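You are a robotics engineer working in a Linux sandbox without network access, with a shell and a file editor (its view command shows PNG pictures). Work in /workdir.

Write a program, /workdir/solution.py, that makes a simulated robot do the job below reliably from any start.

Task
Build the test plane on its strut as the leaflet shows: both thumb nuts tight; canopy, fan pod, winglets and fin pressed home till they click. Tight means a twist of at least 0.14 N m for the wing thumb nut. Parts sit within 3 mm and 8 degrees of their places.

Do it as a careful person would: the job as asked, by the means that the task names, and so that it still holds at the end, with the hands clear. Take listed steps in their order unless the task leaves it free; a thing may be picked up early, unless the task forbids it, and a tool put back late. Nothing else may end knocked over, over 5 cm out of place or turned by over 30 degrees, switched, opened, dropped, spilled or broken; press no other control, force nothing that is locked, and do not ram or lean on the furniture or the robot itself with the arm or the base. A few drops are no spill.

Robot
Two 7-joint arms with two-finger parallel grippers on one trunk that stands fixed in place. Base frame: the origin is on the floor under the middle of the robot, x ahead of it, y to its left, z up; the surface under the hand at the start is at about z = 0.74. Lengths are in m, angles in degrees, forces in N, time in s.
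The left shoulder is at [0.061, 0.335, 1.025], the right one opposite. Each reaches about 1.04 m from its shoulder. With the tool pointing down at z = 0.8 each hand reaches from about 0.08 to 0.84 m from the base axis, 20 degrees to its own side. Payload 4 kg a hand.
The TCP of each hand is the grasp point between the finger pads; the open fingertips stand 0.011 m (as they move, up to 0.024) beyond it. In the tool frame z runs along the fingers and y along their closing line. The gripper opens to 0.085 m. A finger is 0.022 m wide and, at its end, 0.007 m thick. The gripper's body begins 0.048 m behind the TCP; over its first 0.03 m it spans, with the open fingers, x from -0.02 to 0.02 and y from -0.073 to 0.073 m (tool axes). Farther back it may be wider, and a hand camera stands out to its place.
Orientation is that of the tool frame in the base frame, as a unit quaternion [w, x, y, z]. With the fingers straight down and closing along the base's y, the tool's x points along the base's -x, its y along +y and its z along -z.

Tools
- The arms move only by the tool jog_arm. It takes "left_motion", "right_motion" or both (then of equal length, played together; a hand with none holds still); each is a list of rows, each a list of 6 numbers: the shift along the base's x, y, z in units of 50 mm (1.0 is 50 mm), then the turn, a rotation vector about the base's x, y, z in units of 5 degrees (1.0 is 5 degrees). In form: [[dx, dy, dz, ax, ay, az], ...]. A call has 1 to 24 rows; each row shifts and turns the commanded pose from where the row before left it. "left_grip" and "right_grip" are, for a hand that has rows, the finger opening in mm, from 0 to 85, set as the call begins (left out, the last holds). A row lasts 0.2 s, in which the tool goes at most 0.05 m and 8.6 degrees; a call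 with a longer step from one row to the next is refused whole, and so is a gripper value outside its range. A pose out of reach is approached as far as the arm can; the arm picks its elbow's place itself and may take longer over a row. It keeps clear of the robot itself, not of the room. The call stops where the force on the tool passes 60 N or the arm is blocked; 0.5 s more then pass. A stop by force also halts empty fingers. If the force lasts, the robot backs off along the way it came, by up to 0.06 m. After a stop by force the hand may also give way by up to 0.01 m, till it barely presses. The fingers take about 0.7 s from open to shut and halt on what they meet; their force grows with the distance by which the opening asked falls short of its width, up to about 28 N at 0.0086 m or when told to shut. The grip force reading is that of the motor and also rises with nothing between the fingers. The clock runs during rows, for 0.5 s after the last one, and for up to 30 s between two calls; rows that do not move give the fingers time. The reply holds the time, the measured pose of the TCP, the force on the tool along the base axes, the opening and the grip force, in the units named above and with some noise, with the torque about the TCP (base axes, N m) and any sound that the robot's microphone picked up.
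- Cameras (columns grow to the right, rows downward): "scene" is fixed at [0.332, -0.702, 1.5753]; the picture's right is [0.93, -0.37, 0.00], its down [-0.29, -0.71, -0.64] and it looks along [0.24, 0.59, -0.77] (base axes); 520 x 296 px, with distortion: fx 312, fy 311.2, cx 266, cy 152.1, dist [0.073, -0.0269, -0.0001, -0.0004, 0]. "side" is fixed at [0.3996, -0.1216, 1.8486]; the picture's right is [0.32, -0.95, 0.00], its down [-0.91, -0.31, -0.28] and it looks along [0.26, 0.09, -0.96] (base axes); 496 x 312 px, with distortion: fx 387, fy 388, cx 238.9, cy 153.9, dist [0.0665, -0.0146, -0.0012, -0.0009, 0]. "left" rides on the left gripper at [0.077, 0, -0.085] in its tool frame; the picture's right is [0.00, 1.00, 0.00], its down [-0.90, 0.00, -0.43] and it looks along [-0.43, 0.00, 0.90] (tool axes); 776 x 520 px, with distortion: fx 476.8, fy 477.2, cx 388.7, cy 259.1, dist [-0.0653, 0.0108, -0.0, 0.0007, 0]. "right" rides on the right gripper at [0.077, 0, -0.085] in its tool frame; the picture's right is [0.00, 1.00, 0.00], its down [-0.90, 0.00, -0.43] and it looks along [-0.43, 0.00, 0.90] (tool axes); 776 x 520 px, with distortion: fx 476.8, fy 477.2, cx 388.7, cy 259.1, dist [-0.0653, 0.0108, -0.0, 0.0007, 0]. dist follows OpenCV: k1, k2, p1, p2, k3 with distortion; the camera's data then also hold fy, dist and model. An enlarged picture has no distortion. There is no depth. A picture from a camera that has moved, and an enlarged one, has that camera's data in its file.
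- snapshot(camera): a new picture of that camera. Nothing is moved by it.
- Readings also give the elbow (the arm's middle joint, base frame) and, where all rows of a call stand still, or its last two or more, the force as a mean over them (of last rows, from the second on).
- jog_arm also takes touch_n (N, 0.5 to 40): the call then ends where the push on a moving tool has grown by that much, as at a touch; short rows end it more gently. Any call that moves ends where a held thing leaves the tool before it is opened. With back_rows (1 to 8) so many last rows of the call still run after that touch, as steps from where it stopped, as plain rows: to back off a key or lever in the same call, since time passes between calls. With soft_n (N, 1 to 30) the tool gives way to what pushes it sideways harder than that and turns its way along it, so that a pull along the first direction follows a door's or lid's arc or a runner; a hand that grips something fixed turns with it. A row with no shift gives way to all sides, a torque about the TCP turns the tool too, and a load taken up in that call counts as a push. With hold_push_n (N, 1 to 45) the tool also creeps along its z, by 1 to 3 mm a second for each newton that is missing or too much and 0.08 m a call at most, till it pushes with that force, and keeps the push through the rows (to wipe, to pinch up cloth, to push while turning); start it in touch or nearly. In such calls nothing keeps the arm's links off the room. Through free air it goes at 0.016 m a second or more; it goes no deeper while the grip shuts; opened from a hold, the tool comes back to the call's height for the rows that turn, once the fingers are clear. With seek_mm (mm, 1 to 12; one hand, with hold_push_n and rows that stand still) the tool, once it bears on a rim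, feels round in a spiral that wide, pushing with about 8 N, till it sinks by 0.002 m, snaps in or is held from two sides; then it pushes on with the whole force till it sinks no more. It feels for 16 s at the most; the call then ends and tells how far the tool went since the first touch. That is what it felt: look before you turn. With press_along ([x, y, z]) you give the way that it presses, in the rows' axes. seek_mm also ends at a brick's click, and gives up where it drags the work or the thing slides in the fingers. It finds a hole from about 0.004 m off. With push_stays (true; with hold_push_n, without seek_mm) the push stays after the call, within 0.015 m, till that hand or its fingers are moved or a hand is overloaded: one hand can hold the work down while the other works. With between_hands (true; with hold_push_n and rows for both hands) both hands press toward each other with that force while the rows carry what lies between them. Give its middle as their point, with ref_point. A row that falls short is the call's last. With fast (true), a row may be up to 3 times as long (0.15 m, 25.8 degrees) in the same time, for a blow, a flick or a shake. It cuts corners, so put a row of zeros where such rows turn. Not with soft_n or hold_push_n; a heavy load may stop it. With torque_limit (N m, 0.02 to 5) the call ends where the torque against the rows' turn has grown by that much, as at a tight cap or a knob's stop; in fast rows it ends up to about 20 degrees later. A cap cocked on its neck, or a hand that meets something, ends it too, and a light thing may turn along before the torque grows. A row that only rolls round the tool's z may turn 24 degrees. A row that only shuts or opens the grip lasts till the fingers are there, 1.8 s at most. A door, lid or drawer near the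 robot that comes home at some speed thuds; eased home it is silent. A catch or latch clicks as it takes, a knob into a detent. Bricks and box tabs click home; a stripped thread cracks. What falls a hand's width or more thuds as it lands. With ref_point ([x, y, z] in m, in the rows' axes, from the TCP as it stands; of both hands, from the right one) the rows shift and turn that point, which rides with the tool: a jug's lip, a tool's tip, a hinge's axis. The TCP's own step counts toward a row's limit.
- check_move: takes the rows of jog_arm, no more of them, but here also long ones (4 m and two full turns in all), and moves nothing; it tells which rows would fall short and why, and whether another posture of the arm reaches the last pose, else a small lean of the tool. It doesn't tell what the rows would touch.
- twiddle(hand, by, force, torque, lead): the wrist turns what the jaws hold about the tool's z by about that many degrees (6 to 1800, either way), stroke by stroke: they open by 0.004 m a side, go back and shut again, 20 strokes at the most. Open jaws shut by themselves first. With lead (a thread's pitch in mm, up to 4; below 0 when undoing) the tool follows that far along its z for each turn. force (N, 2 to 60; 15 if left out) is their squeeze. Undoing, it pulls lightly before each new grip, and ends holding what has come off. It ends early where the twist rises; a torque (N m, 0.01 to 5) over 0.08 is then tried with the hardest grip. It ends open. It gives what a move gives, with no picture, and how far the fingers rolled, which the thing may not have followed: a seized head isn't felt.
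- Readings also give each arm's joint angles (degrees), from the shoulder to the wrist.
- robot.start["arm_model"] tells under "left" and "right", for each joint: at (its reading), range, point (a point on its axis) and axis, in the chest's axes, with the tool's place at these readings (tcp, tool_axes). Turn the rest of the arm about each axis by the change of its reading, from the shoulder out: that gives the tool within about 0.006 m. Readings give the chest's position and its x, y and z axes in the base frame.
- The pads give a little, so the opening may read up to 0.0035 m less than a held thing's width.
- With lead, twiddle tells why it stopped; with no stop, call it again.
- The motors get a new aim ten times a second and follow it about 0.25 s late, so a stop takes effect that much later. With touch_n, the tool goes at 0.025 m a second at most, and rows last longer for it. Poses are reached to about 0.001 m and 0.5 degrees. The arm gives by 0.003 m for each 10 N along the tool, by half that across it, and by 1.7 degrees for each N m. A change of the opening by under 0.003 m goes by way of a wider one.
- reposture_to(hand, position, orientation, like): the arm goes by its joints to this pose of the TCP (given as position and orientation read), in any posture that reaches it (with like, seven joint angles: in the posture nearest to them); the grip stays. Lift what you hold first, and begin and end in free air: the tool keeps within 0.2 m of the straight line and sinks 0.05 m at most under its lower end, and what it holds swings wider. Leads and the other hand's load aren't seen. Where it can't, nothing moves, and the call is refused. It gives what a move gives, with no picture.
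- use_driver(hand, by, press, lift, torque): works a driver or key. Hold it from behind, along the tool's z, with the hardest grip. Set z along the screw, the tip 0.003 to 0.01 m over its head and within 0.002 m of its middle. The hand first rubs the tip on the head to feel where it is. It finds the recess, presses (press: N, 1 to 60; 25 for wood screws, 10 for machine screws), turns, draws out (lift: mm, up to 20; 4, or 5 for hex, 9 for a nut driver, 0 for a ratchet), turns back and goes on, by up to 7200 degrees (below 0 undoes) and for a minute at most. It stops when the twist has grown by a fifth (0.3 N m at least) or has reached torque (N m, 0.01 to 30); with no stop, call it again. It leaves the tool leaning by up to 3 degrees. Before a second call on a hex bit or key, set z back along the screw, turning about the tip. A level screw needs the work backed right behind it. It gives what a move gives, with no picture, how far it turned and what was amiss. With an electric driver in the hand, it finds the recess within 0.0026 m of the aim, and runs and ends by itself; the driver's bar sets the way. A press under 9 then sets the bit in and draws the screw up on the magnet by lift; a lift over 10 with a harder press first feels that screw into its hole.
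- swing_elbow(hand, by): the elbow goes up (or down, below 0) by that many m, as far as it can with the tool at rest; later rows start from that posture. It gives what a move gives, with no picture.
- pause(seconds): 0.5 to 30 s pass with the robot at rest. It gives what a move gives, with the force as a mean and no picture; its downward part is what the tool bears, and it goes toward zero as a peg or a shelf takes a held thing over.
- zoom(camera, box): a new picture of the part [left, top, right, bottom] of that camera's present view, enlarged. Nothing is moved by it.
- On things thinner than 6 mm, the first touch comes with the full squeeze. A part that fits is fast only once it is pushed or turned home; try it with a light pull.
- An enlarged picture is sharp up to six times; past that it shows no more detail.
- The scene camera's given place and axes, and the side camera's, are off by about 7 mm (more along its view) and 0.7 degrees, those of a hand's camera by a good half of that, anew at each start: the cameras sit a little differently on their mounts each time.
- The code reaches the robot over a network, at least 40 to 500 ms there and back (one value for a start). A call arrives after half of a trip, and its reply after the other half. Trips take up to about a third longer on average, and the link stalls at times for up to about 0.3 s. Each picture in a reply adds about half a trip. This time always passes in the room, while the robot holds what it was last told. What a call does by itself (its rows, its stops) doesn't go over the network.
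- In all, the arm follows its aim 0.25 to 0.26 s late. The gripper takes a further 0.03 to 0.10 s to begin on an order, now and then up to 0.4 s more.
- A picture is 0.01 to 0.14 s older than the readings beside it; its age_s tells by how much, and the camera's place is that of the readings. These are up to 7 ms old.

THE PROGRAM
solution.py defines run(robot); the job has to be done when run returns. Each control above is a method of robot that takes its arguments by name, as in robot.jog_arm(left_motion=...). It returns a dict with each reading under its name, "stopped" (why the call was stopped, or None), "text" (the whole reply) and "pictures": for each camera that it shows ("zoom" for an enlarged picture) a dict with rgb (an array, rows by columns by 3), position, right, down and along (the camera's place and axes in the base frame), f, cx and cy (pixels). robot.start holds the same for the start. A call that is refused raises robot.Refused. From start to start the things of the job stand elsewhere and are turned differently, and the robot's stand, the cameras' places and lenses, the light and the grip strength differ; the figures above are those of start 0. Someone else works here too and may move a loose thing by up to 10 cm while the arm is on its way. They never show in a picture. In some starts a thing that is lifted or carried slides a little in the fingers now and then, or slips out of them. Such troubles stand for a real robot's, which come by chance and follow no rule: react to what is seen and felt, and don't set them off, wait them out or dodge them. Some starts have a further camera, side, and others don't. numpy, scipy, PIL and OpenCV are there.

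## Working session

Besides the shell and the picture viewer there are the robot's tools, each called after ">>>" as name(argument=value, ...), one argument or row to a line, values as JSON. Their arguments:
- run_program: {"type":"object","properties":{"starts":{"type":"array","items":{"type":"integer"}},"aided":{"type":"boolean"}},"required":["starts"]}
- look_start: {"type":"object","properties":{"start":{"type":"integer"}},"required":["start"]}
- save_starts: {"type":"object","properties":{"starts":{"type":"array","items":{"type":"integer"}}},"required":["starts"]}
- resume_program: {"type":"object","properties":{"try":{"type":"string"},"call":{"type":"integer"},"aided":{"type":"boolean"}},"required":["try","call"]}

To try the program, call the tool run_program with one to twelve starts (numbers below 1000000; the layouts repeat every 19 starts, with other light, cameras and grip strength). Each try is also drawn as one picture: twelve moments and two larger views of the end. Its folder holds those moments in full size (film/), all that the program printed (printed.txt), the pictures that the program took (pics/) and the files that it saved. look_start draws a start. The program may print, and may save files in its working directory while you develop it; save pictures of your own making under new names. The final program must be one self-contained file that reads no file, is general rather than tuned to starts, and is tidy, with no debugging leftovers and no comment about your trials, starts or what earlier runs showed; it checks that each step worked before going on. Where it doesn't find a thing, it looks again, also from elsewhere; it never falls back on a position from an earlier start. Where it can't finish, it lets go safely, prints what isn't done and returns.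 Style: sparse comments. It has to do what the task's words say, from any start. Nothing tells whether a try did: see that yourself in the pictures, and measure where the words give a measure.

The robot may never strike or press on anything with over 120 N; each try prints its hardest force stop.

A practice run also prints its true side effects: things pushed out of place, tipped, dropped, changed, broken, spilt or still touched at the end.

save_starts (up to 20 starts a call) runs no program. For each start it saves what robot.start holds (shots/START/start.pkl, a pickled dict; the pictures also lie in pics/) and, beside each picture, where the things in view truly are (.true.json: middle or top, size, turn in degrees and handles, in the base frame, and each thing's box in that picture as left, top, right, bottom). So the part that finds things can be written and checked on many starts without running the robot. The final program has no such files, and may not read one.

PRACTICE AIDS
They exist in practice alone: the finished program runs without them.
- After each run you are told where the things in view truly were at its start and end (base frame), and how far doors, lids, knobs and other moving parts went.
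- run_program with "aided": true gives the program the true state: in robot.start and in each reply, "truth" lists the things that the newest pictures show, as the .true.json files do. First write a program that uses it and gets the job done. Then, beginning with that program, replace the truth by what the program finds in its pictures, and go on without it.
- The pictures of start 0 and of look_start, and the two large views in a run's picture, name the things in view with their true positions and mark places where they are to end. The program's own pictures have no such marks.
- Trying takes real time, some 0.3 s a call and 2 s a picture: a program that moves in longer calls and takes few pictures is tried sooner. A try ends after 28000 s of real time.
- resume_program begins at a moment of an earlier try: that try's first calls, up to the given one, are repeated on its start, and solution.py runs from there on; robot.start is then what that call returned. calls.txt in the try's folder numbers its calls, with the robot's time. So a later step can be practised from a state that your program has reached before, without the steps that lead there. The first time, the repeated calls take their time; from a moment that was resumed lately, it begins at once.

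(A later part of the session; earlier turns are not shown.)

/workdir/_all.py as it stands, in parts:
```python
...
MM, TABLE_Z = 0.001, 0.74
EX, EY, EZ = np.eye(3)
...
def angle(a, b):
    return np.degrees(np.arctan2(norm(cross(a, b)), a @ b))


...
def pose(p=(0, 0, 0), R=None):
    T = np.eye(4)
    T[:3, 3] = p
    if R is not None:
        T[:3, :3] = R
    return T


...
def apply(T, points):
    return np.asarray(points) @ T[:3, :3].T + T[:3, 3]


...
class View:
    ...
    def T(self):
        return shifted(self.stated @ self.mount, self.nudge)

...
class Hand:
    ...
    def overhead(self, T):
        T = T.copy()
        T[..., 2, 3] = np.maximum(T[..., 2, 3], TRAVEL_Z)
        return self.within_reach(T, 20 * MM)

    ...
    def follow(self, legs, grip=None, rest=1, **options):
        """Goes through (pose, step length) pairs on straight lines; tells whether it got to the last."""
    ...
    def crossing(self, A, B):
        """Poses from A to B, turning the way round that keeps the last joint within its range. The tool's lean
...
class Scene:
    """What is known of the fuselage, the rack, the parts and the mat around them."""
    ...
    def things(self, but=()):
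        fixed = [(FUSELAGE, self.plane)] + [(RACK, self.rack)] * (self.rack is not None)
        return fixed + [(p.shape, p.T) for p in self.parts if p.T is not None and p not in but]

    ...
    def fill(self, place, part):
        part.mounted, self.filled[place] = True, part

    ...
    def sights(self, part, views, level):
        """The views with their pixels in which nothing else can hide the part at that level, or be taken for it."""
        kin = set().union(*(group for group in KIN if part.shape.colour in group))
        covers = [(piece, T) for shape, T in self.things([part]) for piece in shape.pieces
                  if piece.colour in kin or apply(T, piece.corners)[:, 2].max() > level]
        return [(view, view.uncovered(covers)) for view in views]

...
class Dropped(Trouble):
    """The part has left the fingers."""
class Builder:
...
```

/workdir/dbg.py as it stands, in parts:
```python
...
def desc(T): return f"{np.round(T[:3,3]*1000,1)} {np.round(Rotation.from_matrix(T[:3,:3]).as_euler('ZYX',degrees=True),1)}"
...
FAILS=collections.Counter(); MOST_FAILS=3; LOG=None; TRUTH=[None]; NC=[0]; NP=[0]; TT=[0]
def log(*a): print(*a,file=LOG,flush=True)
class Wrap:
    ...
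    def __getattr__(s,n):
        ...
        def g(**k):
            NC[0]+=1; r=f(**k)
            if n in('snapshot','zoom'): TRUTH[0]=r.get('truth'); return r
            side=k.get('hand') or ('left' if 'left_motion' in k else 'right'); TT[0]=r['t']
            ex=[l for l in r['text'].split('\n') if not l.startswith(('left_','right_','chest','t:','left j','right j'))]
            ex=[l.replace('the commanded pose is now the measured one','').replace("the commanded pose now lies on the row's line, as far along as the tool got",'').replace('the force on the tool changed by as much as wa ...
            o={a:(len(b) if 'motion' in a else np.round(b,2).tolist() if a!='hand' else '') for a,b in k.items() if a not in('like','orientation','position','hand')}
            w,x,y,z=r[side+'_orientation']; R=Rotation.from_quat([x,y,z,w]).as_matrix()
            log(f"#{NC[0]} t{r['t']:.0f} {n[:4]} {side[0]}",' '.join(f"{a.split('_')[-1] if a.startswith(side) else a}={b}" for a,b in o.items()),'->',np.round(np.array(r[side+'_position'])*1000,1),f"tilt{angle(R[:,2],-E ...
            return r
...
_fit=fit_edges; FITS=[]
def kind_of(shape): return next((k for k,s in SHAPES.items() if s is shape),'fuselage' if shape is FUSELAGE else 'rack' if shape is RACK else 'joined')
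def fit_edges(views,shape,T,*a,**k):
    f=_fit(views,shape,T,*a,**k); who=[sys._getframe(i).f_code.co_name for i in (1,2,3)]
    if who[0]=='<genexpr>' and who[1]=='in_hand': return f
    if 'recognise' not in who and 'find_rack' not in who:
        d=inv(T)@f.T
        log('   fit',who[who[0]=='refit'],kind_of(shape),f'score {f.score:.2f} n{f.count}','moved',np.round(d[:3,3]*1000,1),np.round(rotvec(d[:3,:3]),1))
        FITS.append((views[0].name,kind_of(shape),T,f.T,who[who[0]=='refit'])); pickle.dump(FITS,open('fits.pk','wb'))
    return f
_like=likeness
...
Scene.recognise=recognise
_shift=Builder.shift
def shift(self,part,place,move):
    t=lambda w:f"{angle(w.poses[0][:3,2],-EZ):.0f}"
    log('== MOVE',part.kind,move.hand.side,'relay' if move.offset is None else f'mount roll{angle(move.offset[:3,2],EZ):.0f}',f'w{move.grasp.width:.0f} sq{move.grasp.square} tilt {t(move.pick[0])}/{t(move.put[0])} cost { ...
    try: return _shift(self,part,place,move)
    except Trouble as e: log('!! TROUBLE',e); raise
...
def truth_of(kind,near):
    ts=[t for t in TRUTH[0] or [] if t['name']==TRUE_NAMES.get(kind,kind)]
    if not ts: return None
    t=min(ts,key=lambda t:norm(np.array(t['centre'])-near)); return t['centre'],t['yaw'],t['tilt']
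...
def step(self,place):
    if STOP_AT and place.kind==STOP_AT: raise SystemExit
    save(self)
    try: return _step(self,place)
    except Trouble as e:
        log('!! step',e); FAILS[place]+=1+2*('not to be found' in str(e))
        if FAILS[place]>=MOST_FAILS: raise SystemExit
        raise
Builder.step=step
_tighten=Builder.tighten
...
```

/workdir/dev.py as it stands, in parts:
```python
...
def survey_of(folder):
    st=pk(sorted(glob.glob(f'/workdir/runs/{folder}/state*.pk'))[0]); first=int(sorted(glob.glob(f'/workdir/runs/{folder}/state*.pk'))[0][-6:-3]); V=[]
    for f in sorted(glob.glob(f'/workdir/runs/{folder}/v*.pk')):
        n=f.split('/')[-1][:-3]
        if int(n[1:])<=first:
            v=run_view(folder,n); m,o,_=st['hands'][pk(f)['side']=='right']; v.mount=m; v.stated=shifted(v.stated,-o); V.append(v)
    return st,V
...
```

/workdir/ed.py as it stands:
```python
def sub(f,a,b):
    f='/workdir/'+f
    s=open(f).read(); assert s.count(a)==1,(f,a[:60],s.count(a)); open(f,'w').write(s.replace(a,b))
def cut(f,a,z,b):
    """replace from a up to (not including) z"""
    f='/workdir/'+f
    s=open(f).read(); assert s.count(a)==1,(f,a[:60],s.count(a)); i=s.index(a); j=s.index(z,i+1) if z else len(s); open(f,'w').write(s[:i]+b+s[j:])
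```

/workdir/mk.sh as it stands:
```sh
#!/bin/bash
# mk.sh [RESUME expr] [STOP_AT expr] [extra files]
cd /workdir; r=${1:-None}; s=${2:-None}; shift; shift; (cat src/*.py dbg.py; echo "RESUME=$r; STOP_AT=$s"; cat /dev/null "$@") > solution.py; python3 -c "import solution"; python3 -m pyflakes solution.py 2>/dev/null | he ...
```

```bash
cd /workdir && python3 - <<'EOF'
from ed import *
sub('dbg.py',"            NC[0]+=1; r=f(**k)\n","""            try: r=f(**k)
            except s.Refused as e: log('!! REFUSED',n,k if n!='jog_arm' else '',e); raise
            NC[0]+=1
""")
sub('dbg.py',"if who[0]=='<genexpr>' and who[1]=='in_hand': return f","if who[0]=='<genexpr>' and who[1]=='in_hand' or who[0]=='rated': return f")
sub('dbg.py',"_shift=Builder.shift\n","""_sg=Scene.sightings
def sightings(self,part,views):
    r=_sg(self,part,views); log('  sightings',part.kind,[v.name for v in views],[np.round(p*1000).tolist() for p in r[:4]],'true',truth_of(part.kind,part.last_seen if part.last_seen is not None else EZ)); return r
Scene.sightings=sightings
_gu=Scene.guesses
def guesses(self,part,point,views):
    t=time.process_time(); r=_gu(self,part,point,views); log('  guesses',np.round(point*1000),[round(float(s),2) for s,_ in r[:14:3]],f'{time.process_time()-t:.1f}s'); return r
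Scene.guesses=guesses
_id=Scene.identify
def identify(self,part,gs,views):
    t=time.process_time(); _id(self,part,gs,views); t=time.process_time()-t; ok=part.T is not None; T=part.T if ok else gs[0]
    pickle.dump(dict(kind=part.kind,index=self.parts.index(part),guesses=gs,views=[v.name for v in views],T=part.T,things=[(kind_of(s),P) for s,P in self.things([part])]),open(f'ident{NC[0]:03d}.pk','wb'))
    f=_fit(views,part.shape,T,np.full(6,1e-6),[0.7],self.things([part])); c=apply(T,part.shape.middle)
    log('== FOUND' if ok else '!! NOT IDENTIFIED',part.kind,np.round(c*1000,1),'up',np.round(T[2,:3],2),f'tilt {angle(T[:3,2],EZ):.0f} score {f.score:.2f} alike {_like(self.sights(part,views,c[2]),part.shape,T,False)[0]:.2f} {t:.1f}s','true',truth_of(part.kind,c))
Scene.identify=identify
_ft=Builder.find_top
def find_top(self,part):
    _ft(self,part); log('== TOP',part.studied,np.round(part.T[2,:3],2),truth_of(part.kind,part.centre))
Builder.find_top=find_top
_fin=Builder.finish
def finish(self,part,place,*a,**k):
    r=_fin(self,part,place,*a,**k); log('== DONE' if r else '!! NOT DONE',part.kind); return r
Builder.finish=finish
_pr=Builder.press
def press(self,point): log('== PRESS'); return _pr(self,point)
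Builder.press=press
_shift=Builder.shift
""")
sub('dbg.py',"'relay' if move.offset is None else f'mount roll{angle(move.offset[:3,2],EZ):.0f}'","'relay' if move.offset is None else 'mount'")
sub('dbg.py',"        if FAILS[place]>=MOST_FAILS: raise SystemExit\n        raise\nBuilder.step=step","        if FAILS[place]>=MOST_FAILS: give_up(self,place)\n        raise\nBuilder.step=step\ndef give_up(b,place): raise SystemExit")
EOF
cat > party.py <<'EOF'
import random
MOST_FAILS=4; DROPPED=set(); CUR=[None]; SKIP={'wing','tailplane'}
_sh2=Builder.shift
def shift(self,part,place,move):
    CUR[0]=part if move.offset is not None or part.kind==place.kind else None
    return _sh2(self,part,place,move)
Builder.shift=shift
_carry=Builder.carry
def carry(self,hand,width,way_in,way_out=()):
    p=CUR[0]
    if p is not None and p not in DROPPED and p.kind not in SKIP and not p.fell and len(way_out):
        DROPPED.add(p); start,end=hand.overhead(way_out[-1]),hand.overhead(way_in[0]); route=hand.crossing(start,end)
        k=int(random.Random(int(hand.at[0,3]*1e4)).random()*max(len(route)-3,1))
        hand.follow([(T,15*MM) for T in way_out]+[(start,35*MM)]+[(T,48*MM) for T in route[:k]],rest=0)
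        hand.follow([(T,48*MM) for T in route[k:k+3]],grip=width+8,rest=0)
        log('== DROP',p.kind,desc(hand.at)); raise Dropped('party')
    return _carry(self,hand,width,way_in,way_out)
Builder.carry=carry
def give_up(b,place):
    log('!! GIVE UP',place.kind)
    if place.kind in SKIP: raise SystemExit
    p=[p for p in b.scene.parts if p.kind==place.kind and not p.mounted]; p=([q for q in p if q.fell] or p)[0]
    if p.T is None: p.T=pose([2,2,0])
    b.scene.fill(place,p); b.tight.add(place)
Builder.tighten=lambda b,place:b.tight.add(place)
EOF
./mk.sh None None party.py
```

```text
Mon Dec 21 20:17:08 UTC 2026
```

>>> run_program(
  starts=[22,28],
  aided=true,
)

```text
start 22: the program ran to its end; ended at 3113 s after 1054 calls; force stops 0; side effects: none; picture: runs/025_start22/film.png
truly, at the start (base frame, m): nose weight middle [0.555, -0.209, 0.751], turned -5.0 degrees; flight battery middle [0.524, -0.057, 0.755], turned -173.0 degrees; receiver middle [0.458, -0.477, 0.755], turned 34.0 degrees; tail servo middle [0.556, -0.111, 0.755], turned -76.0 degrees; tail servo middle [0.516, -0.212, 0.755], turned -111.0 degrees; main wing middle [0.625, 0.255, 0.766], turned -90.0 degrees; tailplane middle [0.533, 0.373, 0.742], turned -60.0 degrees; aerial middle [0.715, -0.285, 0.776], turned -90.0 degrees; canopy middle [0.461, 0.089, 0.752], turned 19.0 degrees; fan pod middle [0.713, -0.498, 0.763], turned -30.0 degrees; tail fin middle [0.585, -0.287, 0.779], turned -90.0 degrees; wing thumb nut middle [0.516, 0.024, 0.746], turned 139.0 degrees; wing thumb nut middle [0.628, -0.381, 0.746], turned 120.0 degrees; winglet middle [0.63, -0.288, 0.77], turned -90.0 degrees; winglet middle [0.673, -0.288, 0.77], turned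 -90.0 degrees
truly, at the end (base frame, m): nose weight middle [0.636, -0.145, 0.747], turned 155.0 degrees; flight battery middle [0.625, 0.083, 0.821], turned 90.0 degrees; receiver middle [0.484, -0.225, 0.747], turned -137.0 degrees; tail servo middle [0.625, -0.101, 0.82], turned -90.0 degrees; tail servo middle [0.625, -0.065, 0.82], turned -90.0 degrees; main wing middle [0.624, -0.01, 0.832], turned -90.0 degrees; tailplane middle [0.625, -0.19, 0.822], turned -89.0 degrees; aerial middle [0.694, -0.224, 0.745], turned 177.0 degrees; canopy middle [0.625, 0.083, 0.832], turned -90.0 degrees; fan pod middle [0.916, -0.317, 0.757], turned 16.0 degrees; tail fin middle [0.548, -0.319, 0.756], turned -28.0 degrees; wing thumb nut middle [0.587, -0.006, 0.84], turned 173.0 degrees; wing thumb nut middle [0.663, -0.006, 0.84], turned 23.0 degrees; winglet middle [0.435, -0.122, 0.742], turned -165.0 degrees; winglet middle [0.612, -0.152, 0.742], turned -93.0 degrees
Trying again: party
Trying again: no way to take the nose weight
Trying again: no way to take the nose weight
Trying again: no way to take the nose weight
Trying again: party
Trying again: party
Trying again: the fingers missed the receiver
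Trying again: the receiver has moved
Trying again: the receiver has moved
Trying again: party
Trying again: party
Trying again: party
Trying again: the wing has moved
Trying again: party
Trying again: party
Trying again: party
Trying again: party
Trying again: the fingers missed the winglet
Trying again: the fingers missed the winglet
Trying again: no way to take the winglet
Trying again: no way to take the winglet
Trying again: no way to take the winglet
Trying again: no way to take the winglet
Trying again: party
Trying again: the fan pod is not to be found
Trying again: party
Trying again: the aerial has moved
Trying again: the aerial has moved
Trying again: the aerial has moved
Trying again: party
Trying again: no way to take the fin
Trying again: no way to take the fin
Trying again: no way to take the fin
The test plane is built.
sim time 3113.1 calls 1054 pictures 237 cpu 802

start 28: the program ran to its end; ended at 4494 s after 1469 calls; force stops 0; side effects: none; picture: runs/025_start28/film.png
truly, at the start (base frame, m): nose weight middle [0.66, -0.319, 0.751], turned 7.0 degrees; flight battery middle [0.727, -0.011, 0.755], turned -115.0 degrees; receiver middle [0.578, -0.312, 0.755], turned -128.0 degrees; tail servo middle [0.762, -0.196, 0.755], turned -129.0 degrees; tail servo middle [0.37, 0.013, 0.755], turned -72.0 degrees; main wing middle [0.625, 0.405, 0.766], turned -90.0 degrees; tailplane middle [0.649, 0.544, 0.742], turned -117.0 degrees; aerial middle [0.715, -0.135, 0.776], turned -90.0 degrees; canopy middle [0.479, 0.024, 0.752], turned -33.0 degrees; fan pod middle [0.516, 0.248, 0.763], turned -57.0 degrees; tail fin middle [0.585, -0.137, 0.779], turned -90.0 degrees; wing thumb nut middle [0.373, -0.139, 0.746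], turned -109.0 degrees; wing thumb nut middle [0.728, 0.196, 0.746], turned 90.0 degrees; winglet middle [0.63, -0.139, 0.77], turned -90.0 degrees; winglet middle [0.673, -0.139, 0.77], turned -90.0 degrees
truly, at the end (base frame, m): nose weight middle [0.286, -0.189, 0.751], turned -1.0 degrees; flight battery middle [0.627, 0.233, 0.832], turned 90.0 degrees; receiver middle [0.399, -0.225, 0.747], turned 57.0 degrees; tail servo middle [0.379, -0.041, 0.746], turned 30.0 degrees; tail servo middle [0.338, -0.088, 0.746], turned 12.0 degrees; main wing middle [0.624, 0.139, 0.832], turned -90.0 degrees; tailplane middle [0.625, -0.04, 0.822], turned -90.0 degrees; aerial middle [0.715, -0.135, 0.776], turned -90.0 degrees; canopy middle [0.388, 0.106, 0.752], turned -28.0 degrees; fan pod middle [0.624, 0.141, 0.857], turned -90.0 degrees; tail fin middle [0.467, -0.098, 0.742], turned -36.0 degrees; wing thumb nut middle [0.663, 0.144, 0.84], turned 126.0 degrees; wing thumb nut middle [0.673, 0.195, 0.749], turned -151.0 degrees; winglet middle [0.447, 0.124, 0.742], turned 37.0 degrees; winglet middle [0.539, 0.022, 0.742], turned -68.0 degrees
Trying again: party
Trying again: the nose weight is not to be found
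Trying again: the fingers missed the battery
Trying again: party
Trying again: the battery is not to be found
Trying again: party
Trying again: the receiver is not to be found
Trying again: party
Trying again: party
Trying again: a part slipped out of the fingers
Trying again: the fingers missed the servo
Trying again: the left hand does not get there
Trying again: the left hand does not get there
Trying again: the left hand does not get there
Trying again: the left hand does not get there
Trying again: party
Trying again: the canopy has moved
Trying again: the canopy does not go into its place
Trying again: the canopy does not go into its place
Trying again: party
Trying again: party
Trying again: the thumb nut is not home
Trying again: the fingers missed the thumb nut
Trying again: a part slipped out of the fingers
Trying again: party
Trying again: party
Trying again: the winglet lies otherwise than planned
Trying again: the winglet is not home
Trying again: no way to take the winglet
Trying again: the fingers missed the winglet
Trying again: the fingers missed the winglet
Trying again: the fingers missed the winglet
Trying again: party
Trying again: the aerial has moved
Trying again: the aerial has moved
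Trying again: the aerial has moved
Trying again: the aerial has moved
Trying again: no way to take the fin
Trying again: party
Trying again: no way to take the fin
Trying again: no way to take the fin
The test plane is built.
sim time 4494.1 calls 1469 pictures 327 cpu 1208
```

```bash
cd /workdir; grep -n '==\|!!' runs/025_start22/log.txt | grep -v '!! TROUBLE\|party\|== SITS' | sed 's/  */ /g; s/ from .*//' | cut -c1-170
```

```text
58:== MOVE nose weight right mount w22 sqTrue tilt 5/5 cost 0.5
71:== DROP nose weight [585.6 19.2 967.7] [ 66.4 -4.8 -180. ]
131:== FOUND nose weight [ 635.6 -145. 747.8] up [1. 0. 0.02] tilt 89 score 0.86 alike 0.93 7.6s true ([0.636, -0.145, 0.747], 83.0, 90)
132:!! step no way to take the nose weight
151:== FOUND nose weight [ 634.3 -147.7 753.3] up [-0.96 0.15 0.22] tilt 77 score 0.60 alike 0.85 6.3s true ([0.636, -0.145, 0.747], 83.0, 90)
152:!! step no way to take the nose weight
172:== FOUND nose weight [ 636. -142.3 757.1] up [-0.52 -0.2 0.83] tilt 34 score 0.61 alike 0.74 6.3s true ([0.636, -0.145, 0.747], 83.0, 90)
173:!! step no way to take the nose weight
174:!! GIVE UP nose weight
176:== MOVE battery right mount w23 sqTrue tilt 0/0 cost 0.3
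191:== DROP battery [563.3 8.7 970.4] [ 52.3 -0.1 179.9]
214:== FOUND battery [544.9 -22.9 754.9] up [-0. 0. 1.] tilt 0 score 0.70 alike 0.95 6.2s true ([0.545, -0.023, 0.755], -152.0, 0)
220:== TOP True [-0. 0. 1.] ([0.545, -0.023, 0.755], -152.0, 0)
221:== MOVE battery left mount w23 sqTrue tilt 0/0 cost 0.3
250:== DONE battery
252:== MOVE receiver right mount w24 sqTrue tilt 0/0 cost 0.4
265:== DROP receiver [ 543.9 -197.9 970.8] [ 64.4 -0.1 179.9]
285:== FOUND receiver [ 483.4 -224.6 747.6] up [-1. -0.02 0.05] tilt 87 score 0.86 alike 0.95 6.6s true ([0.484, -0.225, 0.747], -137.0, 90)
291:== TOP True [-1. -0.02 0.05] ([0.484, -0.225, 0.747], -137.0, 90)
292:== MOVE receiver right relay w25 sqFalse tilt 40/50 cost 3.8
303:!! step the fingers missed the receiver
321:== FOUND receiver [ 482.7 -225.5 751.1] up [ 0.59 -0.8 0.08] tilt 85 score 0.47 alike 0.89 3.4s true ([0.484, -0.225, 0.747], -137.0, 90)
325:== TOP True [ 0.59 0.8 -0.08] ([0.484, -0.225, 0.747], -137.0, 90)
326:== MOVE servo right relay w16 sqFalse tilt 0/0 cost 1.4
345:== MOVE receiver right relay w23 sqFalse tilt 35/60 cost 3.2
352:!! step the receiver has moved
370:== FOUND receiver [ 483.3 -225.3 750.2] up [-0.67 0.73 0.13] tilt 82 score 0.53 alike 0.89 6.4s true ([0.484, -0.225, 0.747], -137.0, 90)
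374:== TOP True [-0.67 -0.73 -0.13] ([0.484, -0.225, 0.747], -137.0, 90)
375:== MOVE receiver right relay w24 sqFalse tilt 38/60 cost 3.8
384:!! step the receiver has moved
385:!! GIVE UP receiver
387:== MOVE servo right mount w12 sqTrue tilt 0/0 cost 0.2
398:== DROP servo [532. -93.4 969.6] [ 29.5 0.2 -179.9]
420:== FOUND servo [ 503.5 -100.8 755. ] up [-0. -0. 1.] tilt 0 score 0.77 alike 0.74 5.1s true ([0.504, -0.101, 0.755], -158.0, 0)
421:== MOVE servo right mount w12 sqTrue tilt 0/0 cost 0.2
449:== DONE servo
451:== MOVE servo right mount w12 sqTrue tilt 0/0 cost 0.5
464:== DROP servo [ 625. -100.1 970.3] [ 89.8 0.2 180. ]
491:!! NOT SITS servo False ([0.625, -0.065, 0.82], -90.0, 0)
492:!! NOT DONE servo
512:== FOUND servo [559.7 -96.9 754.8] up [ 0. -0. 1.] tilt 0 score 0.78 alike 0.85 7.6s true ([0.56, -0.097, 0.755], -80.0, 0)
513:== MOVE servo right relay w32 sqTrue tilt 0/0 cost 1.2
537:== MOVE servo right mount w12 sqTrue tilt 0/0 cost 0.2
565:== DONE servo
573:== MOVE canopy left mount w38 sqTrue tilt 0/0 cost 0.0
586:== DROP canopy [511.9 88. 970.5] [ -82.5 -0.1 -179.9]
609:== FOUND canopy [502.4 87. 751.4] up [ 0. -0. 1.] tilt 0 score 0.83 alike 0.90 5.6s true ([0.503, 0.087, 0.752], 81.0, 0)
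615:== MOVE canopy left mount w38 sqTrue tilt 0/0 cost 0.0
637:== DONE canopy
651:== MOVE tailplane left mount w40 sqTrue tilt 15/15 cost 0.9
680:== DONE tailplane
691:== MOVE wing left relay w18 sqFalse tilt 1/1 cost 1.0
732:== MOVE thumb nut left relay w20 sqTrue tilt 0/0 cost 0.0
755:== MOVE wing left mount w18 sqTrue tilt 0/0 cost 0.0
763:!! step the wing has moved
785:== MOVE wing left mount w18 sqTrue tilt 0/0 cost 0.1
815:== DONE wing
817:== MOVE thumb nut left mount w20 sqTrue tilt 0/0 cost 0.0
830:== DROP thumb nut [528.9 76.1 969.6] [-59.8 0.3 180. ]
852:== FOUND thumb nut [345.2 62.7 748.7] up [-0.23 -0.8 0.55] tilt 56 score 0.62 alike 0.93 8.2s true ([0.346, 0.062, 0.748], 165.0, 43)
853:== MOVE thumb nut right mount w20 sqTrue tilt 0/0 cost 0.0
867:== DROP thumb nut [ 602.6 -129. 970.5] [-30.1 0.1 179.7]
898:== FOUND thumb nut [ 608.4 -167. 829.7] up [0. 0.99 0.14] tilt 82 score 0.54 alike 0.72 9.4s true ([0.608, -0.172, 0.831], 129.0, 0)
899:== MOVE thumb nut left mount w20 sqTrue tilt 51/5 cost 1.2
930:== DONE thumb nut
932:== MOVE thumb nut left relay w20 sqTrue tilt 32/32 cost 3.0
959:== MOVE thumb nut left mount w20 sqTrue tilt 0/0 cost 0.1
990:== DONE thumb nut
992:== MOVE winglet right mount w4 sqTrue tilt 0/0 cost 0.0
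1006:== DROP winglet [506. -50.3 969.9] [ 89.6 0.3 179.8]
1030:!! NOT SITS winglet False ([0.612, -0.152, 0.742], -93.0, 90)
1031:!! NOT DONE winglet
1059:== FOUND winglet [ 611.5 -151.6 743.1] up [-0.01 1. 0.01] tilt 89 score 0.87 alike 0.97 8.5s true ([0.612, -0.152, 0.742], -93.0, 90)
1060:== MOVE winglet right mount w4 sqTrue tilt 0/0 cost 0.6
1071:== DROP winglet [520.6 -85.3 969.2] [ 89.8 -0.2 -179.9]
1095:== FOUND winglet [ 437. -117.8 743.1] up [ 0.01 -1. 0.01] tilt 89 score 0.85 alike 0.97 16.8s true ([0.438, -0.118, 0.742], -163.0, 90)
1096:== MOVE winglet right relay w22 sqTrue tilt 1/1 cost 9.7
1108:!! step the fingers missed the winglet
1129:== FOUND winglet [ 434.9 -119.5 742.7] up [-0. -1. 0.01] tilt 90 score 0.83 alike 0.97 7.9s true ([0.436, -0.12, 0.742], -164.0, 90)
1130:== MOVE winglet right relay w22 sqTrue tilt 0/0 cost 9.7
1142:!! step the fingers missed the winglet
1143:!! GIVE UP winglet
1164:== FOUND winglet [ 433.7 -120.7 742.8] up [ 0.01 -1. 0.01] tilt 89 score 0.84 alike 0.97 12.0s true ([0.435, -0.122, 0.742], -165.0, 90)
1165:!! step no way to take the winglet
1186:== FOUND winglet [ 433.7 -120.8 742.8] up [ 0. -1. 0.] tilt 90 score 0.84 alike 0.96 8.8s true ([0.435, -0.122, 0.742], -165.0, 90)
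1187:!! step no way to take the winglet
1208:== FOUND winglet [ 433.9 -120.8 742.9] up [ 0.01 -1. 0.01] tilt 89 score 0.85 alike 0.97 10.3s true ([0.435, -0.122, 0.742], -165.0, 90)
1209:!! step no way to take the winglet
1230:== FOUND winglet [ 433.8 -120.8 742.9] up [-0. -1. 0.] tilt 90 score 0.84 alike 0.97 9.5s true ([0.435, -0.122, 0.742], -165.0, 90)
1231:!! step no way to take the winglet
1232:!! GIVE UP winglet
1234:== MOVE fan pod right mount w30 sqTrue tilt 0/0 cost 0.0
1245:== DROP fan pod [ 664.4 -254.8 971.5] [-60.3 0.3 179.8]
1290:!! NOT IDENTIFIED fan pod [537.9 257.8 763.2] up [ 0. 0. -1.] tilt 180 score 0.12 alike 0.35 4.2s true ([0.916, -0.317, 0.757], 16.0, 105)
1301:!! NOT IDENTIFIED fan pod [708.3 252. 759.3] up [ 0. -0.87 -0.5 ] tilt 120 score 0.07 alike 0.32 5.5s true ([0.916, -0.317, 0.757], 16.0, 105)
1321:!! NOT IDENTIFIED fan pod [537.9 257.8 763.2] up [ 0. 0. -1.] tilt 180 score 0.11 alike 0.35 3.5s true ([0.916, -0.317, 0.757], 16.0, 105)
1332:!! NOT IDENTIFIED fan pod [708.3 252. 759.3] up [ 0. -0.87 -0.5 ] tilt 120 score 0.07 alike 0.32 2.1s true ([0.916, -0.317, 0.757], 16.0, 105)
1360:!! NOT IDENTIFIED fan pod [759.8 141.1 842.9] up [ 0.35 -0.35 0.87] tilt 30 score 0.05 alike 0.05 3.4s true ([0.916, -0.317, 0.757], 16.0, 105)
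1376:!! NOT IDENTIFIED fan pod [759.8 141.1 842.9] up [ 0.35 -0.35 0.87] tilt 30 score 0.05 alike 0.05 7.8s true ([0.916, -0.317, 0.757], 16.0, 105)
1435:!! step the fan pod is not to be found
1436:!! GIVE UP fan pod
1438:== MOVE aerial right mount w10 sqTrue tilt 0/0 cost 0.4
1451:== DROP aerial [ 642.8 -158.3 968.3] [ 90. 0.2 179.9]
1477:!! NOT SITS aerial False ([0.694, -0.224, 0.745], 177.0, 94)
1478:!! NOT DONE aerial
1487:== MOVE aerial right mount w10 sqTrue tilt 0/0 cost 0.4
1494:!! step the aerial has moved
1504:== MOVE aerial right mount w10 sqTrue tilt 0/0 cost 0.4
1511:!! step the aerial has moved
1521:== MOVE aerial right mount w10 sqTrue tilt 0/0 cost 0.4
1528:!! step the aerial has moved
1529:!! GIVE UP aerial
1531:== MOVE fin right mount w4 sqTrue tilt 0/0 cost 0.0
1542:== DROP fin [ 622.5 -196.8 967.8] [ 90. 0.3 180. ]
1568:!! NOT SITS fin False ([0.548, -0.319, 0.756], -28.0, 108)
1569:!! NOT DONE fin
1596:== FOUND fin [ 548. -318.6 757. ] up [ 0.17 -0.93 -0.32] tilt 109 score 0.81 alike 0.96 9.1s true ([0.548, -0.319, 0.756], -28.0, 108)
1597:!! step no way to take the fin
1618:== FOUND fin [ 547.7 -318.5 757.3] up [ 0.18 -0.93 -0.32] tilt 109 score 0.87 alike 0.95 11.8s true ([0.548, -0.319, 0.756], -28.0, 108)
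1619:!! step no way to take the fin
1640:== FOUND fin [ 547.9 -318.7 757.2] up [ 0.17 -0.93 -0.32] tilt 109 score 0.83 alike 0.95 6.9s true ([0.548, -0.319, 0.756], -28.0, 108)
1641:!! step no way to take the fin
1642:!! GIVE UP fin
```

```bash
cd /workdir && grep -n '==\|!!' runs/025_start28/log.txt | grep -v '!! TROUBLE\|party\|== SITS' | sed 's/  */ /g; s/ from .*//' | cut -c1-170
```

```text
77:== FOUND fin [ 665.1 -500.2 765. ] up [-0.85 -0.49 0.17] tilt 80 score 0.41 alike 0.85 5.5s true ([0.585, -0.137, 0.779], -90.0, 0)
94:== FOUND winglet [ 673. -138.3 771.3] up [-0. 0.01 1. ] tilt 0 score 0.95 alike 0.95 2.9s true ([0.673, -0.139, 0.77], -90.0, 0)
110:== FOUND winglet [ 630.1 -138.1 771.5] up [0. 0.01 1. ] tilt 0 score 0.96 alike 0.94 2.7s true ([0.63, -0.139, 0.77], -90.0, 0)
111:== MOVE nose weight right relay w22 sqTrue tilt 0/0 cost 0.2
123:== DROP nose weight [519.9 -49.3 967.6] [ 3.2 0.1 179.9]
224:!! step the nose weight is not to be found
225:!! GIVE UP nose weight
227:== MOVE battery left mount w44 sqTrue tilt 5/5 cost 0.7
239:!! step the fingers missed the battery
259:== FOUND battery [725.9 76.1 754.8] up [0. 0. 1.] tilt 0 score 0.62 alike 0.96 7.8s true ([0.726, 0.076, 0.755], -111.0, 0)
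260:== MOVE battery left mount w23 sqTrue tilt 0/0 cost 0.3
273:== DROP battery [654.7 162.7 969.9] [-10.4 0.2 179.9]
329:!! NOT IDENTIFIED battery [642.3 235.7 835.7] up [ 0.75 -0.43 0.5 ] tilt 60 score 0.15 alike 0.06 4.6s true ([0.622, 0.233, 0.837], 75.0, 47)
345:!! NOT IDENTIFIED battery [642.3 235.7 835.7] up [ 0.75 -0.43 0.5 ] tilt 60 score 0.15 alike 0.05 7.4s true ([0.622, 0.233, 0.837], 75.0, 47)
359:!! NOT IDENTIFIED battery [616.1 232.8 852. ] up [ 0.43 -0.75 0.5 ] tilt 60 score 0.21 alike 0.29 2.1s true ([0.622, 0.233, 0.837], 75.0, 47)
375:!! NOT IDENTIFIED battery [616.1 232.8 852. ] up [ 0.43 -0.75 0.5 ] tilt 60 score 0.20 alike 0.30 4.5s true ([0.622, 0.233, 0.837], 75.0, 47)
421:!! step the battery is not to be found
422:!! GIVE UP battery
424:== MOVE receiver right mount w24 sqTrue tilt 20/20 cost 1.1
438:== DROP receiver [598.2 93.2 972.8] [ 83.6 -19.9 -179.9]
539:!! step the receiver is not to be found
540:!! GIVE UP receiver
542:== MOVE servo left mount w12 sqTrue tilt 0/0 cost 0.3
554:== DROP servo [516.4 58.1 968.5] [-82.5 0. 180. ]
577:== FOUND servo [ 518.9 -139.1 753.8] up [ 0.3 -0.05 -0.95] tilt 162 score 0.43 alike 0.91 12.1s true ([0.338, -0.088, 0.746], 12.0, 90)
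578:== MOVE servo right mount w12 sqTrue tilt 0/0 cost 0.4
591:== DROP servo [648.5 -48.2 971.5] [ 73.2 0. -179.8]
610:== FOUND servo [ 739.5 -241.6 746.4] up [ 0. -1. 0.01] tilt 89 score 0.85 alike 0.82 14.0s true ([0.739, -0.242, 0.746], 23.0, 90)
611:== MOVE servo right relay w26 sqFalse tilt 33/60 cost 3.2
622:!! step a part slipped out of the fingers
640:== FOUND servo [ 739.9 -204. 746.4] up [-0. -1. -0.] tilt 90 score 0.87 alike 0.87 9.8s true ([0.74, -0.204, 0.746], 85.0, 90)
641:== MOVE servo right relay w32 sqTrue tilt 0/0 cost 5.5
664:== MOVE servo right relay w32 sqTrue tilt 25/65 cost 2.6
675:!! step the fingers missed the servo
676:!! GIVE UP servo
678:== MOVE servo left relay w32 sqFalse tilt 24/24 cost 7.4
684:!! step the left hand does not get there
686:== MOVE servo left relay w32 sqFalse tilt 24/24 cost 7.4
691:!! step the left hand does not get there
693:== MOVE servo left relay w32 sqFalse tilt 24/24 cost 7.4
698:!! step the left hand does not get there
700:== MOVE servo left relay w32 sqFalse tilt 24/24 cost 7.4
705:!! step the left hand does not get there
706:!! GIVE UP servo
714:== MOVE canopy left mount w38 sqTrue tilt 0/0 cost 0.0
725:== DROP canopy [604. 203. 969.3] [-82.7 0.1 179.8]
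751:!! NOT SITS canopy False ([0.393, 0.079, 0.752], -57.0, 180)
752:!! NOT DONE canopy
781:!! NOT IDENTIFIED canopy [387. 111.3 764.7] up [ 0. 0.87 -0.5 ] tilt 120 score 0.19 alike 0.41 10.5s true ([0.393, 0.079, 0.752], -57.0, 180)
796:!! NOT IDENTIFIED canopy [387. 111.3 764.7] up [ 0. 0.87 -0.5 ] tilt 120 score 0.19 alike 0.41 10.8s true ([0.393, 0.079, 0.752], -57.0, 180)
841:== FOUND canopy [387.3 86.7 753.9] up [ 0.03 -0.13 -0.99] tilt 172 score 0.54 alike 0.69 7.4s true ([0.393, 0.079, 0.752], -57.0, 180)
848:!! step the canopy has moved
866:== FOUND canopy [392.4 79.1 754.2] up [-0. -0.14 -0.99] tilt 172 score 0.74 alike 0.74 6.5s true ([0.393, 0.079, 0.752], -57.0, 180)
894:== MOVE canopy right relay w38 sqTrue tilt 45/70 cost 3.4
928:== MOVE canopy left mount w38 sqTrue tilt 0/0 cost 0.0
980:!! step the canopy does not go into its place
982:== MOVE canopy left mount w38 sqTrue tilt 0/0 cost 0.0
1036:!! step the canopy does not go into its place
1037:!! GIVE UP canopy
1052:== MOVE tailplane left mount w40 sqTrue tilt 0/0 cost 0.0
1082:== DONE tailplane
1093:== MOVE wing left mount w18 sqTrue tilt 1/0 cost 0.0
1121:== DONE wing
1123:== MOVE thumb nut left mount w20 sqTrue tilt 0/0 cost 0.0
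1136:== DROP thumb nut [609.8 154.3 970.5] [ -15.1 -0.2 -179.7]
1163:!! NOT SITS thumb nut False ([0.673, 0.195, 0.749], -151.0, 90)
1164:!! NOT DONE thumb nut
1179:== FOUND thumb nut [672.9 195.6 749.4] up [-0.01 -1. 0.04] tilt 88 score 0.91 alike 0.94 3.6s true ([0.673, 0.195, 0.749], -151.0, 90)
1180:== MOVE thumb nut left mount w20 sqTrue tilt 0/0 cost 0.2
1192:== DROP thumb nut [515.8 49.4 970.7] [-30.1 0.2 179.7]
1216:== FOUND thumb nut [469.3 -17.8 748.1] up [0.42 0.69 0.59] tilt 54 score 0.57 alike 0.96 3.0s true ([0.468, -0.018, 0.746], -94.0, 0)
1217:== MOVE thumb nut right mount w20 sqTrue tilt 9/45 cost 1.1
1279:!! NOT SITS thumb nut False ([0.591, 0.135, 0.838], 136.0, 55)
1280:!! NOT DONE thumb nut
1282:!! step the thumb nut is not home
1306:!! NOT SITS thumb nut False ([0.591, 0.135, 0.838], 136.0, 55)
1307:!! NOT DONE thumb nut
1323:== FOUND thumb nut [590.8 134.8 838.4] up [ 0.46 -0.67 0.58] tilt 54 score 0.84 alike 0.91 4.6s true ([0.591, 0.135, 0.838], 136.0, 55)
1324:== MOVE thumb nut right mount w20 sqTrue tilt 46/10 cost 1.2
1338:!! step the fingers missed the thumb nut
1339:!! GIVE UP thumb nut
1359:== FOUND thumb nut [599.5 139.9 836.7] up [0.07 0.79 0.61] tilt 53 score 0.56 alike 0.96 6.4s true ([0.598, 0.14, 0.836], 127.0, 0)
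1360:== MOVE thumb nut left mount w20 sqTrue tilt 38/15 cost 1.1
1384:!! step a part slipped out of the fingers
1409:!! NOT SITS thumb nut False ([0.666, 0.157, 0.838], 33.0, 43)
1410:!! NOT DONE thumb nut
1425:== FOUND thumb nut [665.7 157. 838.3] up [ 0.7 -0.04 0.71] tilt 45 score 0.86 alike 0.93 7.9s true ([0.666, 0.157, 0.838], 33.0, 43)
1426:== MOVE thumb nut left mount w20 sqTrue tilt 35/10 cost 0.9
1456:== DONE thumb nut
1458:== MOVE winglet right mount w4 sqTrue tilt 0/1 cost 0.1
1472:== DROP winglet [520.7 64.5 967.4] [ 90. 0.5 180. ]
1496:== FOUND winglet [550.9 -16.3 747.2] up [-0.81 0. -0.59] tilt 126 score 0.94 alike 0.94 5.2s true ([0.551, -0.017, 0.747], 112.0, 127)
1497:== MOVE winglet right mount w4 sqTrue tilt 0/1 cost 0.1
1511:== DROP winglet [506.6 100.8 969.9] [ 90.2 0.5 179.7]
1536:!! NOT SITS winglet False ([0.539, 0.022, 0.742], -68.0, 90)
1537:!! NOT DONE winglet
1557:== FOUND winglet [537.9 21.7 742.3] up [ 0.02 -1. 0.06] tilt 87 score 0.80 alike 0.96 7.2s true ([0.539, 0.022, 0.742], -68.0, 90)
1558:== MOVE winglet left relay w4 sqTrue tilt 1/1 cost 9.6
1565:!! step the winglet lies otherwise than planned
1567:== MOVE winglet left relay w4 sqTrue tilt 1/1 cost 9.4
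1590:== MOVE winglet left relay w4 sqTrue tilt 1/1 cost 9.0
1614:== MOVE winglet left relay w4 sqTrue tilt 1/1 cost 9.0
1638:== MOVE winglet left relay w4 sqTrue tilt 1/1 cost 9.0
1662:== MOVE winglet left mount w4 sqTrue tilt 0/1 cost 0.0
1718:!! NOT SITS winglet False ([0.449, 0.125, 0.742], 39.0, 90)
1719:!! NOT DONE winglet
1721:!! step the winglet is not home
1722:!! GIVE UP winglet
1742:== FOUND winglet [448.3 125.4 742. ] up [-0.02 1. -0.05] tilt 93 score 0.78 alike 0.97 7.7s true ([0.449, 0.125, 0.742], 39.0, 90)
1743:!! step no way to take the winglet
1765:== FOUND winglet [448.3 125.7 742.5] up [0.04 1. 0.03] tilt 88 score 0.83 alike 0.97 6.5s true ([0.449, 0.125, 0.742], 39.0, 90)
1766:== MOVE winglet left mount w22 sqTrue tilt 44/49 cost 3.0
1779:!! step the fingers missed the winglet
1799:== FOUND winglet [448.1 125.5 742.7] up [0.01 1. 0.01] tilt 89 score 0.75 alike 0.96 8.1s true ([0.449, 0.125, 0.742], 39.0, 90)
1800:== MOVE winglet left mount w22 sqTrue tilt 45/49 cost 3.0
1814:!! step the fingers missed the winglet
1834:== FOUND winglet [447.4 125.1 742.6] up [0.03 1. 0.03] tilt 89 score 0.77 alike 0.96 13.6s true ([0.448, 0.124, 0.742], 38.0, 90)
1835:== MOVE winglet left mount w22 sqTrue tilt 44/49 cost 3.0
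1849:!! step the fingers missed the winglet
1850:!! GIVE UP winglet
1852:== MOVE fan pod left mount w30 sqTrue tilt 0/1 cost 0.0
1866:== DROP fan pod [601.1 161.4 969.4] [ 96.8 0.5 179.9]
1892:!! NOT SITS fan pod False ([0.554, 0.253, 0.752], 167.0, 75)
1893:!! NOT DONE fan pod
1912:== FOUND fan pod [554. 252.2 752.3] up [-0.01 0.96 0.3 ] tilt 73 score 0.82 alike 0.94 6.8s true ([0.554, 0.253, 0.752], 167.0, 75)
1913:== MOVE fan pod right relay w48 sqFalse tilt 34/50 cost 3.6
1934:== MOVE fan pod left mount w30 sqTrue tilt 0/1 cost 0.1
1956:== DONE fan pod
1958:== MOVE aerial right mount w10 sqTrue tilt 0/0 cost 0.4
1966:!! step the aerial has moved
1977:== MOVE aerial right mount w10 sqTrue tilt 0/0 cost 0.4
1985:!! step the aerial has moved
1996:== MOVE aerial right mount w10 sqTrue tilt 0/0 cost 0.4
2004:!! step the aerial has moved
2015:== MOVE aerial right mount w10 sqTrue tilt 0/0 cost 0.4
2023:!! step the aerial has moved
2024:!! GIVE UP aerial
2026:!! step no way to take the fin
2055:!! NOT IDENTIFIED fin [ 515.7 -583.6 772.8] up [ 0.35 -0.35 0.87] tilt 30 score 0.24 alike 0.31 9.8s true ([0.585, -0.137, 0.779], -90.0, 0)
2067:!! NOT IDENTIFIED fin [ 772.5 -637.6 806.4] up [-0.35 0.35 0.87] tilt 30 score 0.32 alike 0.47 5.8s true ([0.585, -0.137, 0.779], -90.0, 0)
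2083:!! NOT IDENTIFIED fin [ 515.7 -583.6 772.8] up [ 0.35 -0.35 0.87] tilt 30 score 0.25 alike 0.31 3.5s true ([0.585, -0.137, 0.779], -90.0, 0)
2095:!! NOT IDENTIFIED fin [ 772.5 -637.6 806.4] up [-0.35 0.35 0.87] tilt 30 score 0.33 alike 0.47 3.7s true ([0.585, -0.137, 0.779], -90.0, 0)
2109:!! NOT IDENTIFIED fin [ 662.8 -499.6 769. ] up [-0.35 -0.35 -0.87] tilt 150 score 0.16 alike 0.85 8.5s true ([0.585, -0.137, 0.779], -90.0, 0)
2124:!! NOT IDENTIFIED fin [ 662.8 -499.6 769. ] up [-0.35 -0.35 -0.87] tilt 150 score 0.15 alike 0.85 6.6s true ([0.585, -0.137, 0.779], -90.0, 0)
2157:== FOUND fin [ 584.8 -142.4 795.1] up [ 0.89 -0.01 -0.46] tilt 118 score 0.74 alike 0.48 6.3s true ([0.585, -0.137, 0.779], -90.0, 0)
2158:== MOVE fin right relay w4 sqTrue tilt 2/2 cost 2.6
2170:== DROP fin [ 437.7 -105.6 971.8] [-91. 2.6 179.7]
2192:== FOUND fin [467.2 -98.3 742.7] up [-0. -1. -0.] tilt 90 score 0.92 alike 0.81 20.1s true ([0.467, -0.098, 0.742], -36.0, 90)
2193:!! step no way to take the fin
2222:== FOUND fin [467.2 -98.5 742.5] up [-0.01 -1. -0.01] tilt 90 score 0.89 alike 0.83 11.2s true ([0.467, -0.098, 0.742], -36.0, 90)
2223:!! step no way to take the fin
2224:!! GIVE UP fin
```

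```bash
cd /workdir && sed -n '30,60p' runs/025_start28/log.txt | cut -c1-180; sed -n '1958,1976p' runs/025_start28/log.txt | cut -c1-180; sed -n '755,763p;1438,1447p;1479,1494p' runs/025_start22/log.txt | cut -c1-180; python3 - <<'EOF'
from dev import *
for f in ('025_start22','025_start28'):
    st,V=survey_of(f); print(desc(st['rack']),desc(st['plane']))
EOF
```

```text
#29 picture v029 wide
#30 t78 jog_ l motion=10 grip=85.0 -> [624.3 139.2 970.6] tilt0 F [0.1, -0.4, 1.0] w85.2 J [16. 51.]
#31 t80 jog_ l motion=4 -> [623.6 139.3 908.9] tilt0 F [-0.3, -0.1, 0.0] w85.2 J [15. 52.]
#32 picture v032 wide
#33 t84 jog_ l motion=14 grip=85.0 -> [ 667.9  165.5 1007.3] tilt0 F [0.2, -0.9, 0.5] w85.2 J [ 33. -31.]
#34 t87 repo l  -> [ 668.3  166.5 1006.9] tilt0 F [-0.1, 1.5, 0.0] w85.2 J [  2. -41.]
#35 picture v035 wide
#36 t90 jog_ l motion=10 grip=85.0 -> [620.2 149.8 969.7] tilt0 F [0.1, 0.6, 0.4] w85.2 J [  18. -117.]
#37 t92 repo l  -> [619.7 147.7 970.1] tilt0 F [-0.5, 0.0, -1.0] w85.2 J [  -0. -125.]
#38 t94 jog_ l motion=4 -> [622.3 146.7 907.4] tilt0 F [0.2, -0.4, -0.4] w85.2 J [   0. -124.]
#39 picture v039 wide
   fit calibrate fuselage score 0.57 n3740 moved [-2.3 -2.9 -0.2] [-0.   0.   0.1]
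   alike 0.94 337
   alike 0.25 1136
   alike 0.0 1147
   alike 0.25 1136
   alike 0.0 1147
   alike 0.27 2391
  recognise wing 14 () {} [624.  409.7 754.7] [90.1 -2.4  0.2] 3.8s
  recognise tailplane 14 () {} [647.2 544.  740.3] [63.3 -0.  -0. ] 0.8s
  recognise canopy 14 () {} [478.   23.1 740. ] [147.  -0.  -0.] 0.3s
  recognise battery 14 () {} [726.9 -11.  740.6] [65.6 -0.   0. ] 0.2s
  recognise fan pod 14 () {} [515.6 248.5 740.2] [124.  -0.  -0.] 1.4s
  recognise servo 14 () {} [ 762.4 -196.3  740.1] [49.6  0.  -0. ] 0.9s
  recognise servo 14 () {} [367.1  11.9 740. ] [109.8  -0.    0. ] 1.7s
  recognise receiver 14 () {} [ 577.9 -312.9  740.1] [52.2  0.  -0. ] 0.2s
  recognise nose weight 14 () {} [ 660.8 -319.9  740. ] [ 8.8 -0.  -0. ] 0.2s
  recognise thumb nut 14 () {} [728.1 196.4 739.9] [-0. -0.  0.] 0.2s
  recognise thumb nut 14 () {} [ 372.9 -139.4  740. ] [-0.  0. -0.] 0.3s
-- state 39
#40 t112 jog_ l motion=16 -> [ 296.8  331.9 1056. ] tilt0 F [0.1, 0.1, -0.4] w85.2 J [-8.  3.]
== MOVE aerial right mount w10 sqTrue tilt 0/0 cost 0.4 from [ 553.  -135.5  748. ] [-89.9   0.   -0. ] to [624.8  22.5 810.2] [90.  0. -0.]
#1288 t3860 jog_ l motion=13 -> [ 300.8  330.6 1054.7] tilt0 F [0.3, -0.1, 0.0] w38.2 J [12. -3.]
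#1289 t3863 jog_ r motion=8 grip=24.0 -> [ 550.5 -137.   971.6] tilt0 F [-0.1, 0.1, 0.3] w23.4 J [-11. -56.]
#1290 t3865 jog_ r motion=5 -> [ 550.8 -137.2  855.2] tilt0 F [-0.6, 0.2, -0.1] w23.4 J [-10. -57.]
#1291 picture v1291 zoom
   fit check aerial score 0.08 n145 moved [-0.2  0.4 -0. ] [-0.1 -0.  -0. ]
   alike 0.91 265
!! TROUBLE the aerial has moved
!! step the aerial has moved
-- state 1291
#1292 t3870 jog_ r motion=9 grip=85.0 -> [ 554.3 -137.3  971.1] tilt15 F [0.5, 0.1, 0.2] w85.1 J [-16. -37.]
#1293 t3871 jog_ r motion=3 -> [ 552.5 -137.   935.2] tilt15 F [-0.6, 0.9, -0.5] w85.1 J [-15. -39.]
#1294 picture v1294 wide
#1295 t3876 jog_ r motion=14 grip=85.0 -> [551.6 -84.4 970.8] tilt0 F [-0.4, 0.4, 0.8] w85.1 J [-40.  46.]
#1296 t3879 repo r  -> [553.5 -84.  970.1] tilt0 F [0.2, 0.1, -0.2] w85.1 J [-0. 64.]
#1297 t3880 jog_ r motion=3 -> [554.2 -84.9 928.1] tilt0 F [0.3, 0.5, -0.7] w85.1 J [-1. 63.]
#1298 picture v1298 wide
   alike 0.86 447
  sightings aerial ['v1294', 'v1298'] [[524.0, -117.0, 764.0], [376.0, -40.0, 740.0]] true ([0.715, -0.135, 0.776], -90.0, 0)
== MOVE wing left mount w18 sqTrue tilt 0/0 cost 0.0 from [361.1  82.9 740.2] [60. -0.  0.] to [624.4  -5.9 820. ] [89.9  0.   0. ]
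#495 t1331 jog_ l motion=14 grip=32.0 -> [360.9  80.  969.1] tilt0 F [-0.1, 0.5, 1.0] w32.4 J [ 12. -96.]
#496 t1334 jog_ l motion=6 -> [362.5  79.6 844.9] tilt0 F [0.5, 0.6, -0.8] w32.4 J [ 10. -92.]
#497 picture v497 zoom
   fit check wing score 0.46 n2347 moved [0.1 0.  0.3] [ 0.1 -0.4 -0. ]
   fit check wing score 0.45 n2347 moved [-0.  -0.   0.2] [ 0. -0.  0.]
   alike 0.0 15386
!! TROUBLE the wing has moved
!! step the wing has moved
== MOVE aerial right mount w10 sqTrue tilt 0/0 cost 0.4 from [ 714.1 -285.1  748.8] [89.9  0.   0. ] to [ 624.2 -127.2  810.4] [89.9  0.   0. ]
#936 t2708 jog_ l motion=14 -> [ 300.6  328.9 1054.3] tilt0 F [0.5, -0.4, 0.0] w85.3 J [-20.   6.]
#937 t2710 repo l  -> [ 299.9  330.  1054.4] tilt0 F [-0.5, 0.3, -0.4] w85.3 J [-1.  1.]
#938 t2714 jog_ r motion=12 grip=24.0 -> [ 713.9 -283.9  967.9] tilt0 F [-0.2, 0.6, -0.4] w24.3 J [ 1. 87.]
#939 t2716 jog_ r motion=5 -> [ 714.4 -285.7  855.5] tilt0 F [1.3, 0.4, 0.6] w24.3 J [ 3. 88.]
#940 picture v940 zoom
   fit check aerial score 0.87 n143 moved [ 0.1 -0.5 -0. ] [0.  0.1 0. ]
   alike 0.91 255
#941 t2724 jog_ r touch_n=4 motion=9 -> [ 715.6 -284.1  790.3] tilt0 F [0.2, 0.2, 1.0] w24.3 J [ 2. 87.]
#942 t2725 jog_ r touch_n=4 motion=2 -> [ 715.  -284.7  784.5] tilt0 F [-0.5, 0.0, 0.3] w24.3 J [ 3. 87.]
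#956 t2768 jog_ r motion=3 grip=85.0 -> [ 645.9 -157.   969.4] tilt15 F [-0.6, -0.7, 0.3] w84.9 J [ 17. -12.]
#957 t2770 jog_ r motion=3 -> [ 644.7 -156.5  933.3] tilt15 F [-0.2, -0.7, -0.6] w84.9 J [ 16. -12.]
#958 picture v958 wide
#959 t2775 jog_ r motion=14 grip=85.0 -> [ 641.4 -104.7  971.3] tilt0 F [-0.4, 0.8, 0.4] w84.9 J [-6. 66.]
#960 t2776 jog_ r motion=3 -> [ 641.9 -104.8  927.2] tilt0 F [0.5, 0.3, 0.0] w84.9 J [-6. 66.]
#961 picture v961 wide
   alike 0.67 832
  sightings aerial ['v958', 'v961'] [[694.0, -228.0, 737.0], [638.0, -22.0, 851.0], [774.0, -102.0, 753.0], [650.0, -45.0, 780.0]] true ([0.694, -0.224, 0.745], 177.0, 94)
== MOVE aerial right mount w10 sqTrue tilt 0/0 cost 0.4 from [ 714.1 -285.1  748.8] [89.9  0.   0. ] to [ 624.2 -127.2  810.4] [89.9  0.   0. ]
#962 t2790 jog_ r motion=7 grip=24.0 -> [ 713.3 -281.   967.8] tilt0 F [0.2, -0.4, 0.2] w24.1 J [-5. 84.]
#963 t2792 jog_ r motion=5 -> [ 713.3 -283.4  854.6] tilt0 F [0.1, -0.5, -1.0] w24.1 J [-5. 84.]
#964 picture v964 zoom
   fit check aerial score 0.15 n142 moved [-0.4  0.1  0. ] [-0. -0. -0.]
   alike 0.82 263
!! TROUBLE the aerial has moved
!! step the aerial has moved
[ 584.09 -284.82  740.79] ypr [89.89  0.    0.  ] [624.35  -9.72 819.96] ypr [89.94  0.    0.  ]
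[ 683.03 -135.26  739.98] ypr [-89.89   0.    -0.  ] [624.85 140.03 819.81] ypr [90.  0. -0.]
```

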